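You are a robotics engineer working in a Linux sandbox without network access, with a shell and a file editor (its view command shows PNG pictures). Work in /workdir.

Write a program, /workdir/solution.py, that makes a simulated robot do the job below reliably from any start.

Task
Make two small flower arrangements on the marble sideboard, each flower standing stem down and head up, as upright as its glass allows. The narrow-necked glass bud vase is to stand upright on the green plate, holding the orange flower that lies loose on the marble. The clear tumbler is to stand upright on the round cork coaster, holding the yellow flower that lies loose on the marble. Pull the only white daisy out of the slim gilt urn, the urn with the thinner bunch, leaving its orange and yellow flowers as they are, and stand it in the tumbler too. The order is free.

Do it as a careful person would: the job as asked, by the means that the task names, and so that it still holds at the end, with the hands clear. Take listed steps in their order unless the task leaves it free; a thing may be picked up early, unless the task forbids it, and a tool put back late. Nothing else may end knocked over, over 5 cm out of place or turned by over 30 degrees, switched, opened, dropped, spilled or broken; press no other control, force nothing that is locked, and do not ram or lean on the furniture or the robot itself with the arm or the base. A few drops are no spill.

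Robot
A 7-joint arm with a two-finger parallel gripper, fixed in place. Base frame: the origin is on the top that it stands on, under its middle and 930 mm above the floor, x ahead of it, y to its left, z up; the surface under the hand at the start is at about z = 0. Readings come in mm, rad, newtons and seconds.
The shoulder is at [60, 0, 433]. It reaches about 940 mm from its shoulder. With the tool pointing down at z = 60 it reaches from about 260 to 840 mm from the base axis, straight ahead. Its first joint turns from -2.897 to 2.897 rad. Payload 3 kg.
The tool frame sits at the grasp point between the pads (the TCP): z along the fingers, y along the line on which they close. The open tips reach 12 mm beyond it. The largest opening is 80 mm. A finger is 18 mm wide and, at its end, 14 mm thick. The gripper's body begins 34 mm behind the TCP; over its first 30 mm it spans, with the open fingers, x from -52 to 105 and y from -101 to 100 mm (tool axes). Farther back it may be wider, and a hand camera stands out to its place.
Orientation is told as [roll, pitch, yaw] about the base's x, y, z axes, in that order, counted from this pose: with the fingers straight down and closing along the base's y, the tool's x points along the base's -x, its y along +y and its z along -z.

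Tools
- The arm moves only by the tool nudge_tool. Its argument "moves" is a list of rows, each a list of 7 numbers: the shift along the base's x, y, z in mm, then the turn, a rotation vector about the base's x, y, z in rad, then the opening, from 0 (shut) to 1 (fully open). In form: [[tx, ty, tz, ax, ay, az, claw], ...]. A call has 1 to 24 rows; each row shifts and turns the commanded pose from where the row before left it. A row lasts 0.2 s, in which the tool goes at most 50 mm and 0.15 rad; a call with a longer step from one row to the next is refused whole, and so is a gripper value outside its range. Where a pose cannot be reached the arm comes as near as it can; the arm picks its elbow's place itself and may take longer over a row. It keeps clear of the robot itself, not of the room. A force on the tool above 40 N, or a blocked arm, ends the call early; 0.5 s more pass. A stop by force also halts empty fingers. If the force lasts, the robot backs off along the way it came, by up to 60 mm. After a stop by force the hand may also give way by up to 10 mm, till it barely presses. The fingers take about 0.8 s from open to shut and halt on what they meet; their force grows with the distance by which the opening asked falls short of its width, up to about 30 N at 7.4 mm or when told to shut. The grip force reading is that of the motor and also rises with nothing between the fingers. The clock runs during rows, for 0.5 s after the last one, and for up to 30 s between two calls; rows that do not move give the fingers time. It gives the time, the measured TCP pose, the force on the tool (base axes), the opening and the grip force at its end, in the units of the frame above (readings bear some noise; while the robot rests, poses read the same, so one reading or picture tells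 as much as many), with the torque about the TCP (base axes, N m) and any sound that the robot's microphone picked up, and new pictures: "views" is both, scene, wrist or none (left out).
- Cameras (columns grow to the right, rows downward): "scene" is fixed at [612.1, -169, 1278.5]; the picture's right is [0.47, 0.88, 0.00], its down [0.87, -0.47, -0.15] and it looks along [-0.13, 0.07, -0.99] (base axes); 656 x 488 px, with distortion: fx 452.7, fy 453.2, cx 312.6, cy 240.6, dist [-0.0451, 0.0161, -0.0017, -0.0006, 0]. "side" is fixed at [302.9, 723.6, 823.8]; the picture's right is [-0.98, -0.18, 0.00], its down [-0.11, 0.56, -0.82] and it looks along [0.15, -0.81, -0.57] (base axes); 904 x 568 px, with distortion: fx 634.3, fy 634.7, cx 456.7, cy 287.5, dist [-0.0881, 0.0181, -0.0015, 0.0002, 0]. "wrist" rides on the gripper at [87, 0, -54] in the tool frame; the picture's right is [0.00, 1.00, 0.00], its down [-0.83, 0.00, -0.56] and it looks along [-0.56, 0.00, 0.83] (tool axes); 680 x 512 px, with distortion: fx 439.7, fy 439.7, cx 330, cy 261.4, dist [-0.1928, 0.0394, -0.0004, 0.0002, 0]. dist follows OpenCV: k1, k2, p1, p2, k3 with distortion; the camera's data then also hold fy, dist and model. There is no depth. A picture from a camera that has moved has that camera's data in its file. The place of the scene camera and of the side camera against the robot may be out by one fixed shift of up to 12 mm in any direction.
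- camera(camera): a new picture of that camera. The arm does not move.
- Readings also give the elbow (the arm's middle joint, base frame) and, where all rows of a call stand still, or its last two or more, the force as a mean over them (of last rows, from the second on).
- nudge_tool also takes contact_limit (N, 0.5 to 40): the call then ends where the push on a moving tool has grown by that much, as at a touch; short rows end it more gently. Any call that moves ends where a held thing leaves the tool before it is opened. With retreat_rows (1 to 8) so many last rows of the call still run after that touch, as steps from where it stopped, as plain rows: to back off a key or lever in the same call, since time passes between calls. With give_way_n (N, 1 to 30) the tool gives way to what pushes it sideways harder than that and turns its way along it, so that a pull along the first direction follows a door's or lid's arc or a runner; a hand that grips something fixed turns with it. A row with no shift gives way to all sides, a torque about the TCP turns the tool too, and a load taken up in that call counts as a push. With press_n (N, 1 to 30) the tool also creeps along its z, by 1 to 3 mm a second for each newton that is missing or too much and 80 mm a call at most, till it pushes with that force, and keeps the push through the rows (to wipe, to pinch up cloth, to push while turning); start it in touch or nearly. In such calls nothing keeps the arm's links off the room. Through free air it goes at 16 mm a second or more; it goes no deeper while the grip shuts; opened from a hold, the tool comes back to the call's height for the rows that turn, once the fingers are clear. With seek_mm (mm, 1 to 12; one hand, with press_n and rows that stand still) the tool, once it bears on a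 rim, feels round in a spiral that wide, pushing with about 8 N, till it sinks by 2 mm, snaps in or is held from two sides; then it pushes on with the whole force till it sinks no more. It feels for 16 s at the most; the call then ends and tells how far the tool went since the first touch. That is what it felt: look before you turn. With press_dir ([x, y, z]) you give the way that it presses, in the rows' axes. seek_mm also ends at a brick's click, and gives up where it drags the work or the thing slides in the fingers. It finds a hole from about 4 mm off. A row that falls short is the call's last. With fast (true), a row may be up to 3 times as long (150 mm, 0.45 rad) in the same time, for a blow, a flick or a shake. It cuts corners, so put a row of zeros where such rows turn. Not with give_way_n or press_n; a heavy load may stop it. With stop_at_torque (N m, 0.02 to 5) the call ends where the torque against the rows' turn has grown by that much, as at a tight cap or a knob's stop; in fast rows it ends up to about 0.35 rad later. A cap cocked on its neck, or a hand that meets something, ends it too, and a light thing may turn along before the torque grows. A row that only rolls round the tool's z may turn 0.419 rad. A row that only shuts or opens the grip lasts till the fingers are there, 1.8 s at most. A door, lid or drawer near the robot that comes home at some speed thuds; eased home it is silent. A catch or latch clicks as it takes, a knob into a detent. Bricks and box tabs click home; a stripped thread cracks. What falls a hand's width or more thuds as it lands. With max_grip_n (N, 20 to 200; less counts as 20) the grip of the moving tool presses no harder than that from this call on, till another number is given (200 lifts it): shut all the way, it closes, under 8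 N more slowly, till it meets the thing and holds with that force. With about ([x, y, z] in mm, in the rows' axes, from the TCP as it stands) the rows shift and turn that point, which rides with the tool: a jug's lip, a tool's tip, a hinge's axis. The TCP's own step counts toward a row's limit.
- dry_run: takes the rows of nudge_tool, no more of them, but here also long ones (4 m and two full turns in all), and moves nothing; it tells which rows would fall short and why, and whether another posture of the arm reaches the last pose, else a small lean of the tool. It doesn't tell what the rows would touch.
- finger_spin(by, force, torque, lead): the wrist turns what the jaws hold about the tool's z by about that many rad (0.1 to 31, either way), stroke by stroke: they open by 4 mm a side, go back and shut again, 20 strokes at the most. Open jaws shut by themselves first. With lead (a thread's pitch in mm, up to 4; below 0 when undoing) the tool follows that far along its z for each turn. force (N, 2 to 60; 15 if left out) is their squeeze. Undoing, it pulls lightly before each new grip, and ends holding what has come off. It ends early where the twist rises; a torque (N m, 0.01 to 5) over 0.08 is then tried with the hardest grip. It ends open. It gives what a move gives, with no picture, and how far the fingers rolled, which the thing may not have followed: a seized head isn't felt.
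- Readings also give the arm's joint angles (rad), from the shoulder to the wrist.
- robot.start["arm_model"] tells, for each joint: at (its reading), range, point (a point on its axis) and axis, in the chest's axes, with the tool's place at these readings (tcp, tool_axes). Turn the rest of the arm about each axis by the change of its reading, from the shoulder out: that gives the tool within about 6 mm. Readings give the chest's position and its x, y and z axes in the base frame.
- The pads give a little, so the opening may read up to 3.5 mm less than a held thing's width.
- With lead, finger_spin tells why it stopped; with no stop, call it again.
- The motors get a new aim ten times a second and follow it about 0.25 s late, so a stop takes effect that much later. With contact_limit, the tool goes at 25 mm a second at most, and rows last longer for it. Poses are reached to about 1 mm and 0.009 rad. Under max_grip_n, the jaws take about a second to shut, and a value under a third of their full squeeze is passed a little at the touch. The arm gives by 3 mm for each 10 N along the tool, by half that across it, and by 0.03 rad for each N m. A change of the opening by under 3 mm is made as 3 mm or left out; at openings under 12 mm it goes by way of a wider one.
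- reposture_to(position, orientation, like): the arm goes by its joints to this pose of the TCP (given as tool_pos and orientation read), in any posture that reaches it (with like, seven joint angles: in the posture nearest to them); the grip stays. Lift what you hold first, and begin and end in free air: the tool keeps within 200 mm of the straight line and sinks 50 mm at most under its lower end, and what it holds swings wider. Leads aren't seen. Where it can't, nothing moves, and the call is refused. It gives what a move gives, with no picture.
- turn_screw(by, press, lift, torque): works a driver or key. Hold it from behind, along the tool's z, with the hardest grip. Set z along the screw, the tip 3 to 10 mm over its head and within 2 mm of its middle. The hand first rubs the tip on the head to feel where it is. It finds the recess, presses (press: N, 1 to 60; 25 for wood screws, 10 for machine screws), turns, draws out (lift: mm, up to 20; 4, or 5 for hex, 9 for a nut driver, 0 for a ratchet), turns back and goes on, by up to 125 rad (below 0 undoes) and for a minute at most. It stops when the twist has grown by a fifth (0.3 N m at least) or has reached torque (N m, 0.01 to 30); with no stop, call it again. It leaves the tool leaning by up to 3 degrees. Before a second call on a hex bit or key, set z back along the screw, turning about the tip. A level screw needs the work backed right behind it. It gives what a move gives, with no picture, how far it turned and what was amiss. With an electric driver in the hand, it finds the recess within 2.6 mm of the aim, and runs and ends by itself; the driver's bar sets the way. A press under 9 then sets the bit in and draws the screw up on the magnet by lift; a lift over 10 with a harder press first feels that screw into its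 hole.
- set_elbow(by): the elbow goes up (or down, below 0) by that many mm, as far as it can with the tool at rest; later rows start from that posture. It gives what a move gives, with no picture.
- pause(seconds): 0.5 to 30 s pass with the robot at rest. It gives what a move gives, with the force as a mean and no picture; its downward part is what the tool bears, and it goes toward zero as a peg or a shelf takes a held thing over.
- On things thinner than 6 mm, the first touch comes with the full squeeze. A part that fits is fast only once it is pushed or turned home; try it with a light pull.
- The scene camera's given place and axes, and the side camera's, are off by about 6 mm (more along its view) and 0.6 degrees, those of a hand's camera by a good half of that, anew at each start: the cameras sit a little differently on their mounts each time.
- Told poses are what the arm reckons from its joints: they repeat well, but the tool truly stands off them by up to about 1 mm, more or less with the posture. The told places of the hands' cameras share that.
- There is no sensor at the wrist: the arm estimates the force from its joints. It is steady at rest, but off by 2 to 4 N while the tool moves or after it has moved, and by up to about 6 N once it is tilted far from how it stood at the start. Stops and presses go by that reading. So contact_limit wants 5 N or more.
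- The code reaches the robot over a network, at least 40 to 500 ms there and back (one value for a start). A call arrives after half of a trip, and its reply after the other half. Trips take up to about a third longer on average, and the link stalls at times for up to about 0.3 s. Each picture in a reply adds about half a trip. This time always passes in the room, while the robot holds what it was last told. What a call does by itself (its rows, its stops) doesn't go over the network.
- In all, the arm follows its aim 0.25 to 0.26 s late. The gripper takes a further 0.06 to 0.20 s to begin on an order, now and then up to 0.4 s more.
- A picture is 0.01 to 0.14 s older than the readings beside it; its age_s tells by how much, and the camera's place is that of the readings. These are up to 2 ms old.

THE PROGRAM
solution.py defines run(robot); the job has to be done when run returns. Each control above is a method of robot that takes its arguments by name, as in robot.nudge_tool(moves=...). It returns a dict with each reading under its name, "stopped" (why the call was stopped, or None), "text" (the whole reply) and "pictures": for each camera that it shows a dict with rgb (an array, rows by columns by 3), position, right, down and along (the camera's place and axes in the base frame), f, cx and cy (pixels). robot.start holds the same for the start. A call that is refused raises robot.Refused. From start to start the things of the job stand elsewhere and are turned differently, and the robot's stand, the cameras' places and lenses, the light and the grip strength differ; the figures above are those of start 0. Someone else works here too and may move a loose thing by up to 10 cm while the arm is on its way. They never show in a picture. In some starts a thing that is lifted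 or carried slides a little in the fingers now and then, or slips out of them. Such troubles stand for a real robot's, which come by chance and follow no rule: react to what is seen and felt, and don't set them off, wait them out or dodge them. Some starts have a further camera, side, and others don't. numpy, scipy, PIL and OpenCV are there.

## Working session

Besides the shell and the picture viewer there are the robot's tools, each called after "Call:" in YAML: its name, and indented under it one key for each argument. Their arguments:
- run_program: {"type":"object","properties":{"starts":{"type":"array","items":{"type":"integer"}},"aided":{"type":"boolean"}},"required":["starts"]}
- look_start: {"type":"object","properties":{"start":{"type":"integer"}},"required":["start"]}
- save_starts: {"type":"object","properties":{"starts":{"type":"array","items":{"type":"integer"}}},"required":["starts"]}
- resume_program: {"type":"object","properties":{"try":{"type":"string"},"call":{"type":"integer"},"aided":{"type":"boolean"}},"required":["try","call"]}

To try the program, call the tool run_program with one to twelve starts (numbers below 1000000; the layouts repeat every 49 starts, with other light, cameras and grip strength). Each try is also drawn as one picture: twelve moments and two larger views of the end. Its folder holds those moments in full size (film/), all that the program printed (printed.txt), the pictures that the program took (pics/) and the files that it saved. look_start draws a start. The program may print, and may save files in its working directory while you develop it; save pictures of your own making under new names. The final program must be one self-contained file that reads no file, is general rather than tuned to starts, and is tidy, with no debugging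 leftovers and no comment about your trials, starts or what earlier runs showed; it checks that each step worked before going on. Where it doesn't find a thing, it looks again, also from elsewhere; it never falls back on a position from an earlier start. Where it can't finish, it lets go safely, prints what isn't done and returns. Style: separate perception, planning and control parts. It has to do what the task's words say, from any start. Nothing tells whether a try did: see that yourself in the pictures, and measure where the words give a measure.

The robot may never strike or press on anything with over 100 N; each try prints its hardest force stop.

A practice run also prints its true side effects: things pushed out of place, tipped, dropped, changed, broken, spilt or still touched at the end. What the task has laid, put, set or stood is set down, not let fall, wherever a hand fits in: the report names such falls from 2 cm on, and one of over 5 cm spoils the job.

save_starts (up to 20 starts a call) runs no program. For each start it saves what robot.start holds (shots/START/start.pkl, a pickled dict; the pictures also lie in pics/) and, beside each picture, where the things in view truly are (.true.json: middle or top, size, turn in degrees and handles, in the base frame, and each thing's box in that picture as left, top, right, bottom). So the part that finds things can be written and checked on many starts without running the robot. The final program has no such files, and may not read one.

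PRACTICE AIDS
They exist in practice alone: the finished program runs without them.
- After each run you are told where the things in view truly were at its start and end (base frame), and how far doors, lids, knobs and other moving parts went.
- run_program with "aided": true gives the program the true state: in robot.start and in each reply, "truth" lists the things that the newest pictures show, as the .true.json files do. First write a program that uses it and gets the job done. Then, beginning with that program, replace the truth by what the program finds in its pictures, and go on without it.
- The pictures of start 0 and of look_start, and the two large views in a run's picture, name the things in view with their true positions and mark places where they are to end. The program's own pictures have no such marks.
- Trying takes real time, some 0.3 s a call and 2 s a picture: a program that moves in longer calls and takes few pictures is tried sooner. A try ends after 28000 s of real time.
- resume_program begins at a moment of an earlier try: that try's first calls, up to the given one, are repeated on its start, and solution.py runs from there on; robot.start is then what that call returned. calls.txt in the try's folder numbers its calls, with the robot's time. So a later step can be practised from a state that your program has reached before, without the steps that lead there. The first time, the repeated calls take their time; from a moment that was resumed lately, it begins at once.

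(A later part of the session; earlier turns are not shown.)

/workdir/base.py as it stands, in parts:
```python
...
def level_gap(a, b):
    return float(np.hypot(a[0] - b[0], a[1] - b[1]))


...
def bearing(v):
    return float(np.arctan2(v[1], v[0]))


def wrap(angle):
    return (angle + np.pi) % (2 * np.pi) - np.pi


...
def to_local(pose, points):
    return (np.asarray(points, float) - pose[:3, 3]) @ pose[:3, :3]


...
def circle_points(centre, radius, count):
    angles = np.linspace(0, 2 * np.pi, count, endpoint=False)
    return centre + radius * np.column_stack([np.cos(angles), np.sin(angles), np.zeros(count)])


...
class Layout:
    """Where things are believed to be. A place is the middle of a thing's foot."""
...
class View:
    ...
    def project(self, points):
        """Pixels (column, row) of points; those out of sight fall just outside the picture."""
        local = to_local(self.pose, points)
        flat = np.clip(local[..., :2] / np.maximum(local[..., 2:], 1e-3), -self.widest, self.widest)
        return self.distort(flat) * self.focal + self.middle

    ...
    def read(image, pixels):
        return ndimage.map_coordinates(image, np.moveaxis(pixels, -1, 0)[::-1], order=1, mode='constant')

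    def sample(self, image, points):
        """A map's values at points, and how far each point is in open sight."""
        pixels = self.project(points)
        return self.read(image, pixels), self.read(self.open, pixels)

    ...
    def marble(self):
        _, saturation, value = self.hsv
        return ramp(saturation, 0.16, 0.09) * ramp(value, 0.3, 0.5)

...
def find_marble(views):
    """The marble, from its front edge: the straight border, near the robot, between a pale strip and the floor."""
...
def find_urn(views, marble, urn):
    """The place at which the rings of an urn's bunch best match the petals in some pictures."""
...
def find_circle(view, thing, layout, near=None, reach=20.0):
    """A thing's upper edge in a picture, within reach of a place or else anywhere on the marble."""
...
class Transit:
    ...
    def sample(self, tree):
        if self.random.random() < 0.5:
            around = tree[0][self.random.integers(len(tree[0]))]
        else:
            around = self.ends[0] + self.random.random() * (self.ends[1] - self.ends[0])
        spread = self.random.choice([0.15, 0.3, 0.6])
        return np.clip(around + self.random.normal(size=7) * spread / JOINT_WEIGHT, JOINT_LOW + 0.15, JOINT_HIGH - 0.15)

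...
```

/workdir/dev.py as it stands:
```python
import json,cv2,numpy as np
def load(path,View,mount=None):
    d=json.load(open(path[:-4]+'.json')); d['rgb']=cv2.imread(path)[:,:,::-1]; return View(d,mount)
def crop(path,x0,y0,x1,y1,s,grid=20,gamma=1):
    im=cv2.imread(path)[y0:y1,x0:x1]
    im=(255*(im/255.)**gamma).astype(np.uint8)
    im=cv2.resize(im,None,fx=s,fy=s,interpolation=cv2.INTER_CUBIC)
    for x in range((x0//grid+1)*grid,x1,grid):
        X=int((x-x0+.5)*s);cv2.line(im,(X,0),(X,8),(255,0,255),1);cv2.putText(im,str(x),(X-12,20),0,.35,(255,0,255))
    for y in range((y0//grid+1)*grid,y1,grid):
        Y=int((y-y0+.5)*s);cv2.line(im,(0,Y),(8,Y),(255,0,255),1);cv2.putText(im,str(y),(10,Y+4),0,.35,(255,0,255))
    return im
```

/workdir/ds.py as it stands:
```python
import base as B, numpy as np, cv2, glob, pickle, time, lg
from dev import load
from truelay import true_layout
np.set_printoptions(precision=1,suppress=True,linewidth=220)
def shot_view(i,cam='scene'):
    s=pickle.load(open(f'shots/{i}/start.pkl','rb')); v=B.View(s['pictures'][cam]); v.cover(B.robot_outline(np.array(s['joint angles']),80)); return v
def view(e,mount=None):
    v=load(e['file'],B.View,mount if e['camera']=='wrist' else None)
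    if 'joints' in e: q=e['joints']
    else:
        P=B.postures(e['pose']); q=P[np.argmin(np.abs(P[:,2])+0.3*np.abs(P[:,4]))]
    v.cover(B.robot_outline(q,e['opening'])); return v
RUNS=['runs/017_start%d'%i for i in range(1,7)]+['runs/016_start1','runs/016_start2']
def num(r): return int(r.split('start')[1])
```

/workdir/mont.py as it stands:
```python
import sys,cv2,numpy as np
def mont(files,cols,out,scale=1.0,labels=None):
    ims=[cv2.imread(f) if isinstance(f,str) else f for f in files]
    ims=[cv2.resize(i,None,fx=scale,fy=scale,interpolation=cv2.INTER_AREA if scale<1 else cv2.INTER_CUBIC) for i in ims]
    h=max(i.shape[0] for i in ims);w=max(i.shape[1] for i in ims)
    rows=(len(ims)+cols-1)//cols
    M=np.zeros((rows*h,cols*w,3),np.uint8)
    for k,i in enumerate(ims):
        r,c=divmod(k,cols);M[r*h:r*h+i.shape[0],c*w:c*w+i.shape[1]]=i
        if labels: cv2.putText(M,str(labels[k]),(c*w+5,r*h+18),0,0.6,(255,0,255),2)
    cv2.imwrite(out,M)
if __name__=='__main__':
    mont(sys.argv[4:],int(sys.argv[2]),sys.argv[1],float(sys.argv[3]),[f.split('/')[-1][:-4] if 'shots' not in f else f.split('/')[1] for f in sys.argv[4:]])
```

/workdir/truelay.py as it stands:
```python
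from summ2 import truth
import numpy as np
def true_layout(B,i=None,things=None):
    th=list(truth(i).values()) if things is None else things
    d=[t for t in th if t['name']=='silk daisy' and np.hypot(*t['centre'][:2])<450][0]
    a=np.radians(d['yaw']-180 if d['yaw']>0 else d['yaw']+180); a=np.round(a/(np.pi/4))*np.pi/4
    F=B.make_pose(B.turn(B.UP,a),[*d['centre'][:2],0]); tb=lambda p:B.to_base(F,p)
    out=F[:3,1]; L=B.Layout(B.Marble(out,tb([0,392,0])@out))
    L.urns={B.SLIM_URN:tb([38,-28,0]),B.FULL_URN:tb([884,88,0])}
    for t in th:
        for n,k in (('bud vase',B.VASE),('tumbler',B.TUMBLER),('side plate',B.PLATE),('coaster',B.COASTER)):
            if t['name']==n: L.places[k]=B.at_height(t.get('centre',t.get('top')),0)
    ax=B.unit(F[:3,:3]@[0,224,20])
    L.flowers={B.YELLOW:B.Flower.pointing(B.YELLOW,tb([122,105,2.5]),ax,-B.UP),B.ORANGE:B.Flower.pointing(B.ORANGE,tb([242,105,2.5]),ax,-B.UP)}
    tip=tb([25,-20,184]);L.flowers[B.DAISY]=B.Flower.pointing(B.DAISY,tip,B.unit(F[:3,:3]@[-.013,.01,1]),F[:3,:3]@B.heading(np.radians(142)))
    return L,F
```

Call:
run_program:
  starts: [0,7,10,13,14,17,21,26,34,42,45,52]
  aided: true

```text
start 0: the program ran to its end; ended at 22 s after 18 calls; force stops 0; side effects: none; picture: runs/018_start0/film.png
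truly, at the start (base frame, mm): spare silk marigold middle [480.0, 34.0, 13.0], turned 180.0 degrees; bud vase top [465.0, -167.0, 12.0], turned -162.0 degrees; bud vase middle [465.0, -167.0, 75.0], turned -162.0 degrees; side plate top [643.0, 84.0, 6.0], turned -171.0 degrees; tumbler middle [896.0, -172.0, 46.0], turned -65.0 degrees; coaster top [660.0, -156.0, 6.0], turned -75.0 degrees; silk daisy middle [238.0, -185.0, 319.0], turned -180.0 degrees; tumbler top [896.0, -172.0, 12.0], turned -65.0 degrees; spare silk marigold middle [360.0, 34.0, 13.0], turned 180.0 degrees; silk marigold middle [277.0, -307.0, 288.0], turned 180.0 degrees; silk marigold middle [331.0, -282.0, 285.0], turned 180.0 degrees; silk marigold middle [353.0, -243.0, 282.0], turned -180.0 degrees; silk marigold middle [218.0, -284.0, 283.0], turned -180.0 degrees; silk marigold middle [343.0, -176.0, 288.0], turned 180.0 degrees; silk marigold middle [192.0, -252.0, 281.0], turned 180.0 degrees; silk marigold middle [320.0, -301.0, 250.0], turned 180.0 degrees
truly, at the end (base frame, mm): spare silk marigold middle [480.0, 34.0, 13.0], turned 180.0 degrees; bud vase top [465.0, -167.0, 12.0], turned -162.0 degrees; bud vase middle [465.0, -167.0, 75.0], turned -162.0 degrees; side plate top [643.0, 84.0, 6.0], turned -171.0 degrees; tumbler middle [896.0, -172.0, 46.0], turned -65.0 degrees; coaster top [660.0, -156.0, 6.0], turned -75.0 degrees; silk daisy middle [238.0, -185.0, 319.0], turned -180.0 degrees; tumbler top [896.0, -172.0, 12.0], turned -65.0 degrees; spare silk marigold middle [360.0, 34.0, 13.0], turned 180.0 degrees

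start 7: the program ran to its end; ended at 19 s after 17 calls; force stops 0; side effects: none; picture: runs/018_start7/film.png
truly, at the start (base frame, mm): spare silk marigold middle [328.0, -351.0, 13.0], turned 135.0 degrees; bud vase top [176.0, -457.0, 12.0], turned 62.0 degrees; bud vase middle [176.0, -457.0, 75.0], turned 62.0 degrees; side plate top [603.0, -508.0, 6.0], turned -127.0 degrees; tumbler middle [503.0, -714.0, 46.0], turned 149.0 degrees; coaster top [331.0, -618.0, 6.0], turned -98.0 degrees; silk daisy middle [3.0, -335.0, 319.0], turned 135.0 degrees; tumbler top [503.0, -714.0, 12.0], turned 149.0 degrees; spare silk marigold middle [243.0, -266.0, 13.0], turned 135.0 degrees; silk marigold middle [92.0, -364.0, 289.0], turned 135.0 degrees; silk marigold middle [83.0, -402.0, 288.0], turned 135.0 degrees; silk marigold middle [51.0, -303.0, 278.0], turned 135.0 degrees; silk marigold middle [43.0, -456.0, 282.0], turned 135.0 degrees; silk marigold middle [95.0, -401.0, 251.0], turned 135.0 degrees; silk marigold middle [69.0, -322.0, 251.0], turned 135.0 degrees; silk marigold middle [65.0, -434.0, 251.0], turned 135.0 degrees
truly, at the end (base frame, mm): spare silk marigold middle [328.0, -351.0, 13.0], turned 135.0 degrees; bud vase top [176.0, -457.0, 12.0], turned 62.0 degrees; bud vase middle [176.0, -457.0, 75.0], turned 62.0 degrees; side plate top [603.0, -508.0, 6.0], turned -127.0 degrees; tumbler middle [503.0, -714.0, 46.0], turned 149.0 degrees; coaster top [331.0, -618.0, 6.0], turned -98.0 degrees; silk daisy middle [3.0, -335.0, 319.0], turned 135.0 degrees; tumbler top [503.0, -714.0, 12.0], turned 149.0 degrees; spare silk marigold middle [243.0, -266.0, 13.0], turned 135.0 degrees

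start 10: the program ran to its end; ended at 21 s after 18 calls; force stops 0; side effects: none; picture: runs/018_start10/film.png
truly, at the start (base frame, mm): spare silk marigold middle [328.0, -280.0, 13.0], turned 135.0 degrees; bud vase top [307.0, -413.0, 12.0], turned 149.0 degrees; bud vase middle [307.0, -413.0, 75.0], turned 149.0 degrees; side plate top [549.0, -464.0, 6.0], turned 130.0 degrees; tumbler middle [467.0, -732.0, 46.0], turned -34.0 degrees; coaster top [382.0, -584.0, 6.0], turned 0.0 degrees; silk daisy middle [3.0, -264.0, 319.0], turned 135.0 degrees; tumbler top [467.0, -732.0, 12.0], turned -34.0 degrees; spare silk marigold middle [243.0, -195.0, 13.0], turned 135.0 degrees; silk marigold middle [92.0, -293.0, 289.0], turned 135.0 degrees; silk marigold middle [83.0, -332.0, 288.0], turned 135.0 degrees; silk marigold middle [51.0, -232.0, 278.0], turned 135.0 degrees; silk marigold middle [69.0, -252.0, 251.0], turned 135.0 degrees; silk marigold middle [95.0, -330.0, 251.0], turned 135.0 degrees; silk marigold middle [43.0, -386.0, 282.0], turned 135.0 degrees; silk marigold middle [65.0, -363.0, 251.0], turned 135.0 degrees
truly, at the end (base frame, mm): spare silk marigold middle [328.0, -280.0, 13.0], turned 135.0 degrees; bud vase top [307.0, -413.0, 12.0], turned 149.0 degrees; bud vase middle [307.0, -413.0, 75.0], turned 149.0 degrees; side plate top [549.0, -464.0, 6.0], turned 130.0 degrees; tumbler middle [467.0, -732.0, 46.0], turned -34.0 degrees; coaster top [382.0, -584.0, 6.0], turned 0.0 degrees; silk daisy middle [3.0, -264.0, 319.0], turned 135.0 degrees; tumbler top [467.0, -732.0, 12.0], turned -34.0 degrees; spare silk marigold middle [243.0, -195.0, 13.0], turned 135.0 degrees

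start 13: the program ran to its end; ended at 18 s after 16 calls; force stops 0; side effects: none; picture: runs/018_start13/film.png
truly, at the start (base frame, mm): spare silk marigold middle [380.0, -16.0, 13.0], turned 180.0 degrees; bud vase top [359.0, -216.0, 12.0], turned -118.0 degrees; bud vase middle [359.0, -216.0, 75.0], turned -118.0 degrees; side plate top [620.0, 27.0, 6.0], turned -59.0 degrees; tumbler middle [810.0, -225.0, 46.0], turned -34.0 degrees; coaster top [597.0, -232.0, 6.0], turned 70.0 degrees; silk daisy middle [138.0, -235.0, 319.0], turned -180.0 degrees; tumbler top [810.0, -225.0, 12.0], turned -34.0 degrees; spare silk marigold middle [260.0, -16.0, 13.0], turned 180.0 degrees; silk marigold middle [231.0, -332.0, 285.0], turned 180.0 degrees; silk marigold middle [253.0, -293.0, 282.0], turned -180.0 degrees; silk marigold middle [243.0, -226.0, 288.0], turned 180.0 degrees; silk marigold middle [177.0, -357.0, 288.0], turned 180.0 degrees; silk marigold middle [223.0, -192.0, 289.0], turned -180.0 degrees; silk marigold middle [118.0, -334.0, 283.0], turned -180.0 degrees; silk marigold middle [92.0, -302.0, 281.0], turned 180.0 degrees
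truly, at the end (base frame, mm): spare silk marigold middle [380.0, -16.0, 13.0], turned 180.0 degrees; bud vase top [359.0, -216.0, 12.0], turned -118.0 degrees; bud vase middle [359.0, -216.0, 75.0], turned -118.0 degrees; side plate top [620.0, 27.0, 6.0], turned -59.0 degrees; tumbler middle [810.0, -225.0, 46.0], turned -34.0 degrees; coaster top [597.0, -232.0, 6.0], turned 70.0 degrees; silk daisy middle [138.0, -235.0, 319.0], turned -180.0 degrees; tumbler top [810.0, -225.0, 12.0], turned -34.0 degrees; spare silk marigold middle [260.0, -16.0, 13.0], turned 180.0 degrees
truly, parts that move: crystal drop turns from -50 (shut) to 50 (open) degrees: -0 at the start, -0 to -0 on the way, -0 at the end; crystal drop turns from -50 (shut) to 50 (open) degrees: 0 at the start, 0 to 0 on the way, 0 at the end

start 14: the program ran to its end; ended at 20 s after 14 calls; force stops 0; side effects: none; picture: runs/018_start14/film.png
truly, at the start (base frame, mm): spare silk marigold middle [328.0, -351.0, 13.0], turned 135.0 degrees; bud vase top [192.0, -482.0, 12.0], turned 177.0 degrees; bud vase middle [192.0, -482.0, 75.0], turned 177.0 degrees; side plate top [506.0, -438.0, 6.0], turned -109.0 degrees; tumbler middle [559.0, -689.0, 46.0], turned -12.0 degrees; coaster top [378.0, -641.0, 6.0], turned -154.0 degrees; silk daisy middle [3.0, -335.0, 319.0], turned 135.0 degrees; spare silk marigold middle [243.0, -266.0, 13.0], turned 135.0 degrees; silk marigold middle [83.0, -402.0, 288.0], turned 135.0 degrees; silk marigold middle [92.0, -364.0, 289.0], turned 135.0 degrees; silk marigold middle [43.0, -456.0, 282.0], turned 135.0 degrees; silk marigold middle [51.0, -303.0, 278.0], turned 135.0 degrees; silk marigold middle [-1.0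, -469.0, 285.0], turned 135.0 degrees; silk marigold middle [95.0, -401.0, 251.0], turned 135.0 degrees; silk marigold middle [65.0, -434.0, 251.0], turned 135.0 degrees; silk marigold middle [69.0, -322.0, 251.0], turned 135.0 degrees
truly, at the end (base frame, mm): spare silk marigold middle [328.0, -351.0, 13.0], turned 135.0 degrees; bud vase top [192.0, -482.0, 12.0], turned 177.0 degrees; bud vase middle [192.0, -482.0, 75.0], turned 177.0 degrees; side plate top [506.0, -438.0, 6.0], turned -109.0 degrees; tumbler middle [559.0, -689.0, 46.0], turned -12.0 degrees; coaster top [378.0, -641.0, 6.0], turned -154.0 degrees; silk daisy middle [3.0, -335.0, 319.0], turned 135.0 degrees; spare silk marigold middle [243.0, -266.0, 13.0], turned 135.0 degrees

start 17: the program ran to its end; ended at 33 s after 21 calls; force stops 0; side effects: none; picture: runs/018_start17/film.png
truly, at the start (base frame, mm): spare silk marigold middle [480.0, -16.0, 13.0], turned 180.0 degrees; bud vase top [589.0, -81.0, 12.0], turned -150.0 degrees; bud vase middle [589.0, -81.0, 75.0], turned -150.0 degrees; side plate top [789.0, 45.0, 6.0], turned -88.0 degrees; tumbler middle [874.0, -227.0, 46.0], turned -41.0 degrees; coaster top [720.0, -199.0, 6.0], turned 163.0 degrees; silk daisy middle [238.0, -235.0, 319.0], turned -180.0 degrees; tumbler top [874.0, -227.0, 12.0], turned -41.0 degrees; spare silk marigold middle [360.0, -16.0, 13.0], turned 180.0 degrees; silk marigold middle [323.0, -192.0, 289.0], turned -180.0 degrees; silk marigold middle [343.0, -226.0, 288.0], turned 180.0 degrees; silk marigold middle [250.0, -178.0, 278.0], turned 180.0 degrees; silk marigold middle [276.0, -180.0, 251.0], turned 180.0 degrees; silk marigold middle [350.0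, -216.0, 251.0], turned 180.0 degrees; silk marigold middle [223.0, -184.0, 252.0], turned 179.0 degrees; silk marigold middle [353.0, -293.0, 282.0], turned -180.0 degrees
truly, at the end (base frame, mm): spare silk marigold middle [480.0, -16.0, 13.0], turned 180.0 degrees; bud vase top [589.0, -81.0, 12.0], turned -150.0 degrees; bud vase middle [589.0, -81.0, 75.0], turned -150.0 degrees; side plate top [789.0, 45.0, 6.0], turned -88.0 degrees; tumbler middle [874.0, -227.0, 46.0], turned -41.0 degrees; coaster top [720.0, -199.0, 6.0], turned 163.0 degrees; silk daisy middle [238.0, -235.0, 319.0], turned -180.0 degrees; tumbler top [874.0, -227.0, 12.0], turned -41.0 degrees; spare silk marigold middle [360.0, -16.0, 13.0], turned 180.0 degrees
truly, parts that move: crystal drop turns from -50 (shut) to 50 (open) degrees: 0 at the start, 0 to 0 on the way, 0 at the end; crystal drop turns from -50 (shut) to 50 (open) degrees: -0 at the start, -0 to -0 on the way, -0 at the end; crystal drop turns from -50 (shut) to 50 (open) degrees: -0 at the start, -0 to -0 on the way, -0 at the end; crystal drop turns from -50 (shut) to 50 (open) degrees: 0 at the start, 0 to 0 on the way, 0 at the end; crystal drop turns from -50 (shut) to 50 (open) degrees: -0 at the start, -0 to -0 on the way, -0 at the end

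start 21: the program ran to its end; ended at 27 s after 18 calls; force stops 0; side effects: none; picture: runs/018_start21/film.png
truly, at the start (base frame, mm): spare silk marigold middle [328.0, -351.0, 13.0], turned 135.0 degrees; bud vase top [317.0, -642.0, 12.0], turned 33.0 degrees; bud vase middle [317.0, -642.0, 75.0], turned 33.0 degrees; side plate top [619.0, -600.0, 6.0], turned -21.0 degrees; tumbler middle [429.0, -767.0, 46.0], turned -24.0 degrees; coaster top [383.0, -458.0, 6.0], turned -134.0 degrees; silk daisy middle [3.0, -335.0, 319.0], turned 135.0 degrees; tumbler top [428.0, -767.0, 12.0], turned -24.0 degrees; spare silk marigold middle [243.0, -266.0, 13.0], turned 135.0 degrees
truly, at the end (base frame, mm): spare silk marigold middle [328.0, -351.0, 13.0], turned 135.0 degrees; bud vase top [317.0, -642.0, 12.0], turned 33.0 degrees; bud vase middle [317.0, -642.0, 75.0], turned 33.0 degrees; side plate top [619.0, -600.0, 6.0], turned -21.0 degrees; tumbler middle [429.0, -767.0, 46.0], turned -24.0 degrees; coaster top [383.0, -458.0, 6.0], turned -134.0 degrees; silk daisy middle [3.0, -335.0, 319.0], turned 135.0 degrees; tumbler top [428.0, -767.0, 12.0], turned -24.0 degrees; spare silk marigold middle [243.0, -266.0, 13.0], turned 135.0 degrees

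start 26: the program ran to its end; ended at 21 s after 15 calls; force stops 0; side effects: none; picture: runs/018_start26/film.png
truly, at the start (base frame, mm): spare silk marigold middle [364.0, -315.0, 13.0], turned 135.0 degrees; bud vase top [193.0, -408.0, 12.0], turned 84.0 degrees; bud vase middle [193.0, -408.0, 75.0], turned 84.0 degrees; side plate top [659.0, -554.0, 6.0], turned 6.0 degrees; tumbler middle [488.0, -713.0, 46.0], turned 53.0 degrees; coaster top [349.0, -562.0, 6.0], turned -82.0 degrees; silk daisy middle [38.0, -299.0, 319.0], turned 135.0 degrees; tumbler top [488.0, -713.0, 12.0], turned 53.0 degrees; spare silk marigold middle [279.0, -230.0, 13.0], turned 135.0 degrees; silk marigold middle [118.0, -367.0, 288.0], turned 135.0 degrees; silk marigold middle [78.0, -421.0, 282.0], turned 135.0 degrees; silk marigold middle [128.0, -329.0, 289.0], turned 135.0 degrees; silk marigold middle [35.0, -434.0, 285.0], turned 135.0 degrees; silk marigold middle [101.0, -398.0, 251.0], turned 135.0 degrees; silk marigold middle [130.0, -365.0, 251.0], turned 135.0 degrees; silk marigold middle [56.0, -437.0, 254.0], turned 135.0 degrees
truly, at the end (base frame, mm): spare silk marigold middle [364.0, -315.0, 13.0], turned 135.0 degrees; bud vase top [193.0, -408.0, 12.0], turned 84.0 degrees; bud vase middle [193.0, -408.0, 75.0], turned 84.0 degrees; side plate top [659.0, -554.0, 6.0], turned 6.0 degrees; tumbler middle [488.0, -713.0, 46.0], turned 53.0 degrees; coaster top [349.0, -562.0, 6.0], turned -82.0 degrees; silk daisy middle [38.0, -299.0, 319.0], turned 135.0 degrees; tumbler top [488.0, -713.0, 12.0], turned 53.0 degrees; spare silk marigold middle [279.0, -230.0, 13.0], turned 135.0 degrees

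start 34: the program ran to its end; ended at 19 s after 17 calls; force stops 0; side effects: none; picture: runs/018_start34/film.png
truly, at the start (base frame, mm): spare silk marigold middle [380.0, -16.0, 13.0], turned 180.0 degrees; bud vase top [397.0, -235.0, 12.0], turned -133.0 degrees; bud vase middle [397.0, -235.0, 75.0], turned -133.0 degrees; side plate top [602.0, 36.0, 6.0], turned -19.0 degrees; tumbler middle [841.0, -115.0, 46.0], turned -54.0 degrees; coaster top [581.0, -180.0, 6.0], turned -152.0 degrees; silk daisy middle [138.0, -235.0, 319.0], turned -180.0 degrees; tumbler top [841.0, -115.0, 12.0], turned -54.0 degrees; spare silk marigold middle [260.0, -16.0, 13.0], turned 180.0 degrees; silk marigold middle [253.0, -293.0, 282.0], turned -180.0 degrees; silk marigold middle [243.0, -226.0, 288.0], turned 180.0 degrees; silk marigold middle [231.0, -332.0, 285.0], turned 180.0 degrees; silk marigold middle [249.0, -319.0, 254.0], turned -180.0 degrees; silk marigold middle [177.0, -357.0, 288.0], turned 180.0 degrees; silk marigold middle [223.0, -192.0, 289.0], turned -180.0 degrees; silk marigold middle [253.0, -261.0, 251.0], turned -180.0 degrees
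truly, at the end (base frame, mm): spare silk marigold middle [380.0, -16.0, 13.0], turned 180.0 degrees; bud vase top [397.0, -235.0, 12.0], turned -133.0 degrees; bud vase middle [397.0, -235.0, 75.0], turned -133.0 degrees; side plate top [602.0, 36.0, 6.0], turned -19.0 degrees; tumbler middle [841.0, -115.0, 46.0], turned -54.0 degrees; coaster top [581.0, -180.0, 6.0], turned -152.0 degrees; silk daisy middle [138.0, -235.0, 319.0], turned -180.0 degrees; tumbler top [841.0, -115.0, 12.0], turned -54.0 degrees; spare silk marigold middle [260.0, -16.0, 13.0], turned 180.0 degrees
truly, parts that move: crystal drop turns from -50 (shut) to 50 (open) degrees: 0 at the start, 0 to 0 on the way, 0 at the end; crystal drop turns from -50 (shut) to 50 (open) degrees: -0 at the start, -0 to -0 on the way, -0 at the end; crystal drop turns from -50 (shut) to 50 (open) degrees: -0 at the start, -0 to -0 on the way, -0 at the end

start 42: the program ran to its end; ended at 24 s after 18 calls; force stops 0; side effects: none; picture: runs/018_start42/film.png
truly, at the start (base frame, mm): spare silk marigold middle [380.0, -16.0, 13.0], turned 180.0 degrees; bud vase top [373.0, -205.0, 12.0], turned -27.0 degrees; bud vase middle [373.0, -205.0, 75.0], turned -27.0 degrees; side plate top [564.0, 15.0, 6.0], turned 5.0 degrees; tumbler middle [851.0, -180.0, 46.0], turned 81.0 degrees; coaster top [562.0, -180.0, 6.0], turned 0.0 degrees; silk daisy middle [138.0, -235.0, 319.0], turned -180.0 degrees; tumbler top [851.0, -180.0, 12.0], turned 81.0 degrees; spare silk marigold middle [260.0, -16.0, 13.0], turned 180.0 degrees; silk marigold middle [243.0, -226.0, 288.0], turned 180.0 degrees; silk marigold middle [223.0, -192.0, 289.0], turned -180.0 degrees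; silk marigold middle [253.0, -292.0, 282.0], turned -180.0 degrees; silk marigold middle [250.0, -216.0, 251.0], turned 180.0 degrees; silk marigold middle [253.0, -261.0, 251.0], turned -180.0 degrees; silk marigold middle [231.0, -332.0, 285.0], turned 180.0 degrees; silk marigold middle [150.0, -178.0, 278.0], turned 180.0 degrees
truly, at the end (base frame, mm): spare silk marigold middle [380.0, -16.0, 13.0], turned 180.0 degrees; bud vase top [373.0, -205.0, 12.0], turned -27.0 degrees; bud vase middle [373.0, -205.0, 75.0], turned -27.0 degrees; side plate top [564.0, 15.0, 6.0], turned 5.0 degrees; tumbler middle [851.0, -180.0, 46.0], turned 81.0 degrees; coaster top [562.0, -180.0, 6.0], turned 0.0 degrees; silk daisy middle [138.0, -235.0, 319.0], turned -180.0 degrees; tumbler top [851.0, -180.0, 12.0], turned 81.0 degrees; spare silk marigold middle [260.0, -16.0, 13.0], turned 180.0 degrees

start 45: the program ran to its end; ended at 20 s after 18 calls; force stops 0; side effects: none; picture: runs/018_start45/film.png
truly, at the start (base frame, mm): spare silk marigold middle [480.0, -16.0, 13.0], turned 180.0 degrees; bud vase top [497.0, -192.0, 12.0], turned 118.0 degrees; bud vase middle [497.0, -192.0, 75.0], turned 118.0 degrees; side plate top [833.0, 71.0, 6.0], turned -93.0 degrees; tumbler middle [895.0, -219.0, 46.0], turned -48.0 degrees; coaster top [664.0, -183.0, 6.0], turned 90.0 degrees; silk daisy middle [238.0, -235.0, 319.0], turned -180.0 degrees; tumbler top [895.0, -219.0, 12.0], turned -48.0 degrees; spare silk marigold middle [360.0, -16.0, 13.0], turned 180.0 degrees; silk marigold middle [323.0, -192.0, 289.0], turned -180.0 degrees; silk marigold middle [343.0, -226.0, 288.0], turned 180.0 degrees; silk marigold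 middle [195.0, -233.0, 287.0], turned -180.0 degrees; silk marigold middle [353.0, -293.0, 282.0], turned -180.0 degrees; silk marigold middle [331.0, -332.0, 285.0], turned 180.0 degrees; silk marigold middle [277.0, -357.0, 288.0], turned 180.0 degrees; silk marigold middle [218.0, -334.0, 283.0], turned -180.0 degrees
truly, at the end (base frame, mm): spare silk marigold middle [480.0, -16.0, 13.0], turned 180.0 degrees; bud vase top [497.0, -192.0, 12.0], turned 118.0 degrees; bud vase middle [497.0, -192.0, 75.0], turned 118.0 degrees; side plate top [833.0, 71.0, 6.0], turned -93.0 degrees; tumbler middle [895.0, -219.0, 46.0], turned -48.0 degrees; coaster top [664.0, -183.0, 6.0], turned 90.0 degrees; silk daisy middle [238.0, -235.0, 319.0], turned -180.0 degrees; tumbler top [895.0, -219.0, 12.0], turned -48.0 degrees; spare silk marigold middle [360.0, -16.0, 13.0], turned 180.0 degrees

start 52: the program ran to its end; ended at 14 s after 13 calls; force stops 0; side effects: none; picture: runs/018_start52/film.png
truly, at the start (base frame, mm): spare silk marigold middle [380.0, -16.0, 13.0], turned 180.0 degrees; bud vase top [331.0, -206.0, 12.0], turned 82.0 degrees; bud vase middle [331.0, -206.0, 75.0], turned 82.0 degrees; side plate top [704.0, 35.0, 6.0], turned -15.0 degrees; tumbler middle [846.0, -238.0, 46.0], turned 128.0 degrees; coaster top [474.0, -234.0, 6.0], turned -150.0 degrees; silk daisy middle [138.0, -235.0, 319.0], turned -180.0 degrees; tumbler top [846.0, -238.0, 12.0], turned 128.0 degrees; spare silk marigold middle [260.0, -16.0, 13.0], turned 180.0 degrees; silk marigold middle [177.0, -357.0, 288.0], turned 180.0 degrees; silk marigold middle [231.0, -332.0, 285.0], turned 180.0 degrees; silk marigold middle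 [118.0, -334.0, 283.0], turned -180.0 degrees; silk marigold middle [253.0, -293.0, 282.0], turned -180.0 degrees; silk marigold middle [92.0, -302.0, 281.0], turned 180.0 degrees; silk marigold middle [243.0, -226.0, 288.0], turned 180.0 degrees; silk marigold middle [95.0, -233.0, 287.0], turned -180.0 degrees
truly, at the end (base frame, mm): spare silk marigold middle [380.0, -16.0, 13.0], turned 180.0 degrees; bud vase top [331.0, -206.0, 12.0], turned 82.0 degrees; bud vase middle [331.0, -206.0, 75.0], turned 82.0 degrees; side plate top [704.0, 35.0, 6.0], turned -15.0 degrees; tumbler middle [846.0, -238.0, 46.0], turned 128.0 degrees; coaster top [474.0, -234.0, 6.0], turned -150.0 degrees; silk daisy middle [138.0, -235.0, 319.0], turned -180.0 degrees; tumbler top [846.0, -238.0, 12.0], turned 128.0 degrees; spare silk marigold middle [260.0, -16.0, 13.0], turned 180.0 degrees
```

```bash
cd /workdir && cat >> ds.py <<'E'
SURV=[r for r in sorted(glob.glob('runs/018_start*'),key=num)]+RUNS[:6]
def survey_views(r,mount=None):
    log=lg.read(r); seen={}
    for e in log:
        if e['label'][:5] in('looko','scene') and e['label'] not in seen: seen[e['label']]=e
    return [view(e,mount) for e in seen.values()]
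E
cat > t.py <<'E'
from ds import *
for r in SURV:
    i=num(r); L,F=true_layout(B,i); vs=survey_views(r); t=time.time()
    m=B.find_marble(vs); t1=time.time()
    u={k:B.find_urn(vs,m,k) for k in L.urns}; t2=time.time()
    print(i,f'{np.degrees(B.wrap(B.bearing(m.outward)-B.bearing(L.marble.outward))):.1f} {m.front-L.marble.front:.0f}',*[None if p is None else (B.to_local(F,p)-B.to_local(F,L.urns[k]))[:2].round() for k,p in u.items()],end=' ')
    lay=B.Layout(m,L.urns)
    for th in (B.PLATE,B.COASTER,B.VASE,B.TUMBLER):
        out=[]
        for v in vs:
            c=B.find_circle(v,th,lay)
            out.append('-' if c is None else f'{B.level_gap(c.centre,L.places[th]):.0f}/{c.share*10:.0f}')
        print(th.name[-5:],*out,end=' | ')
    print()
print(t1-t,t2-t1,time.time()-t2)
E
python3 t.py
```

```text
0 0.1 -10 [-6. -7.] [-22. -31.] plate - 14/10 8/10 10/10 14/10 | aster 9/6 10/10 8/10 9/8 10/10 |  vase 69/5 - 8/10 - 311/5 | mbler 461/5 13/10 9/10 - 13/10 | 
7 0.3 -2 [-6. -3.] [-27. -15.] plate 8/10 12/10 8/10 - 12/10 | aster 8/10 8/10 11/7 - 8/10 |  vase 6/10 9/10 300/5 350/5 9/10 | mbler 8/9 7/9 - - 7/9 | 
10 -0.1 6 [-17.   8.] [-33. -14.] plate 8/10 14/10 6/10 - 14/10 | aster 6/10 15/10 3/10 - 15/10 |  vase 5/10 418/7 4/10 - 418/7 | mbler 8/9 15/10 - - 15/10 | 
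13 0.1 4 [-11. -13.] [-7. -2.] plate - 24/10 3/10 5/10 24/10 | aster 2/10 21/10 6/10 - 21/10 |  vase 3/10 21/10 5/10 337/5 21/10 | mbler - 19/9 5/9 - 19/8 | 
14 -0.1 6 [-12.  -7.] [-158.   66.] plate 6/10 6/10 10/10 - 6/10 | aster 9/10 8/10 14/6 - 8/10 |  vase 6/10 8/10 - 370/5 8/10 | mbler 9/10 9/10 - - 9/10 | 
17 0.1 -2 [-6. -9.] [-32. -18.] plate - 11/10 4/10 2/10 10/10 | aster 6/6 8/10 4/10 - 8/10 |  vase 373/5 475/6 2/10 2/8 475/6 | mbler - 11/9 5/8 - 11/9 | 
21 -0.1 6 [-22.  -2.] [-63.  -9.] plate 8/10 23/10 10/10 - 23/10 | aster 7/10 22/10 10/10 - 22/10 |  vase 8/8 22/10 415/6 523/5 22/10 | mbler 10/7 24/10 - - 24/10 | 
26 -0.5 8 [-3. -2.] [-158.   31.] plate 3/10 16/10 5/10 - 16/10 | aster 4/10 15/10 8/10 - 14/10 |  vase 4/10 16/10 - - 16/10 | mbler 7/10 13/10 - - 13/10 | 
34 0.1 4 [-16.  -8.] [-32.  -7.] plate - 9/10 7/10 5/10 9/10 | aster 7/10 11/10 5/10 8/5 11/10 |  vase 6/10 9/10 5/10 - 9/10 | mbler - 12/10 6/8 - 12/10 | 
42 0.1 -2 [-16. -14.] [-2. -3.] plate - 8/10 7/10 11/9 8/10 | aster 5/10 8/10 6/10 10/5 8/10 |  vase 4/10 9/10 6/10 - 9/10 | mbler - 8/10 7/7 - 8/10 | 
45 -0.3 -4 [-12. -12.] [-18.  -8.] plate - 10/10 3/10 2/10 10/10 | aster 6/7 10/10 3/10 6/7 10/10 |  vase 4/10 430/6 1/10 299/7 430/7 | mbler - 9/9 5/7 - 9/9 | 
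52 0.1 -14 [-30. -41.] [-32. -10.] plate - 33/10 9/10 3/10 33/10 | aster 10/10 33/10 4/10 - 33/10 |  vase 206/5 32/10 1/10 - 33/10 | mbler - 33/10 10/10 - 33/10 | 
1 0.1 0 [-11.   3.] [-27. -16.] plate - 10/10 5/10 6/10 | aster 8/8 12/10 5/10 - |  vase 8/10 310/6 4/10 335/5 | mbler - 12/9 3/10 - | 
2 -0.5 -2 [-8. 13.] [-68. -25.] plate 8/10 26/10 11/10 - | aster 8/10 25/10 11/6 - |  vase 5/10 23/10 284/5 356/5 | mbler 10/10 24/10 - - | 
3 0.1 -2 [-11.  -4.] [-7. -8.] plate - 15/10 4/10 4/10 | aster 4/10 18/10 4/10 - |  vase 203/5 242/8 3/10 - | mbler - 773/5 7/10 - | 
4 0.5 -4 [-9. -5.] [-1. -3.] plate - 8/10 2/10 10/10 | aster - 7/10 5/10 - |  vase 1/8 9/10 4/10 315/6 | mbler - 6/10 4/9 11/6 | 
5 -0.1 -4 [-12. 218.] [-43. -14.] plate 6/10 16/10 6/10 - | aster 6/10 16/10 - - |  vase 5/10 15/10 283/6 335/5 | mbler 6/10 15/10 - - | 
6 -0.3 -4 [-12.  -2.] [-33. -28.] plate - 16/10 6/10 7/10 | aster - 15/10 5/10 5/10 |  vase 365/5 12/10 4/10 5/10 | mbler - 17/10 6/10 - | 
0.16194367408752441 0.2759711742401123 0.835834264755249
```

```bash
cd /workdir && cat > t.py <<'E'
from ds import *
from mont import mont
rs=np.arange(0,240,6.);zs=np.arange(560,60,-6.)
acc={k:[np.zeros((len(zs),len(rs))),np.zeros((len(zs),len(rs)))] for k in (B.SLIM_URN,B.FULL_URN)}
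ang=np.linspace(0,2*np.pi,48,endpoint=False)
P=np.stack(np.broadcast_arrays(rs[None,:,None]*np.cos(ang),rs[None,:,None]*np.sin(ang),zs[:,None,None]),-1)
ims=[]
for r in SURV:
    i=num(r); L,F=true_layout(B,i); vs=survey_views(r)
    for k,v in enumerate(vs):
        for u in acc:
            a,s=v.sample(v.petal,P+L.urns[u]); acc[u][0]+=(a*s).sum(-1); acc[u][1]+=s.sum(-1)
        if (i,k) in ((14,0),(14,1),(5,0),(5,1),(26,0),(2,0)):
            im=np.clip(v.rgb*170,0,255).astype(np.uint8)[:,:,::-1].copy(); im[v.open<.5]//=2
            for u in acc:
                for inner,outer,z,w in u.looks:
                    for p in v.project(B.circle_points(L.urns[u]+B.UP*z,outer,60)): cv2.circle(im,tuple(p.astype(int)),1,(255,255,0) if w>0 else (255,0,255),-1)
            ims.append(im)
for u in acc:
    m=acc[u][0]/(acc[u][1]+1); im=cv2.resize(cv2.applyColorMap((m*255).astype(np.uint8),cv2.COLORMAP_JET),None,fx=6,fy=6,interpolation=0)
    for z in range(100,560,50): cv2.putText(im,str(z),(205,560-z+6),0,.4,(255,255,255))
    for x in range(0,240,50): cv2.putText(im,'|'+str(x),(x,495),0,.4,(255,255,255))
    ims.append(im)
ims=ims[:-2]+[np.hstack(ims[-2:])]
mont(ims,4,'v/a.png',0.72)
cv2.imwrite('v/b.png',ims[-1])
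E
python3 t.py
```

```text
(no output)
```

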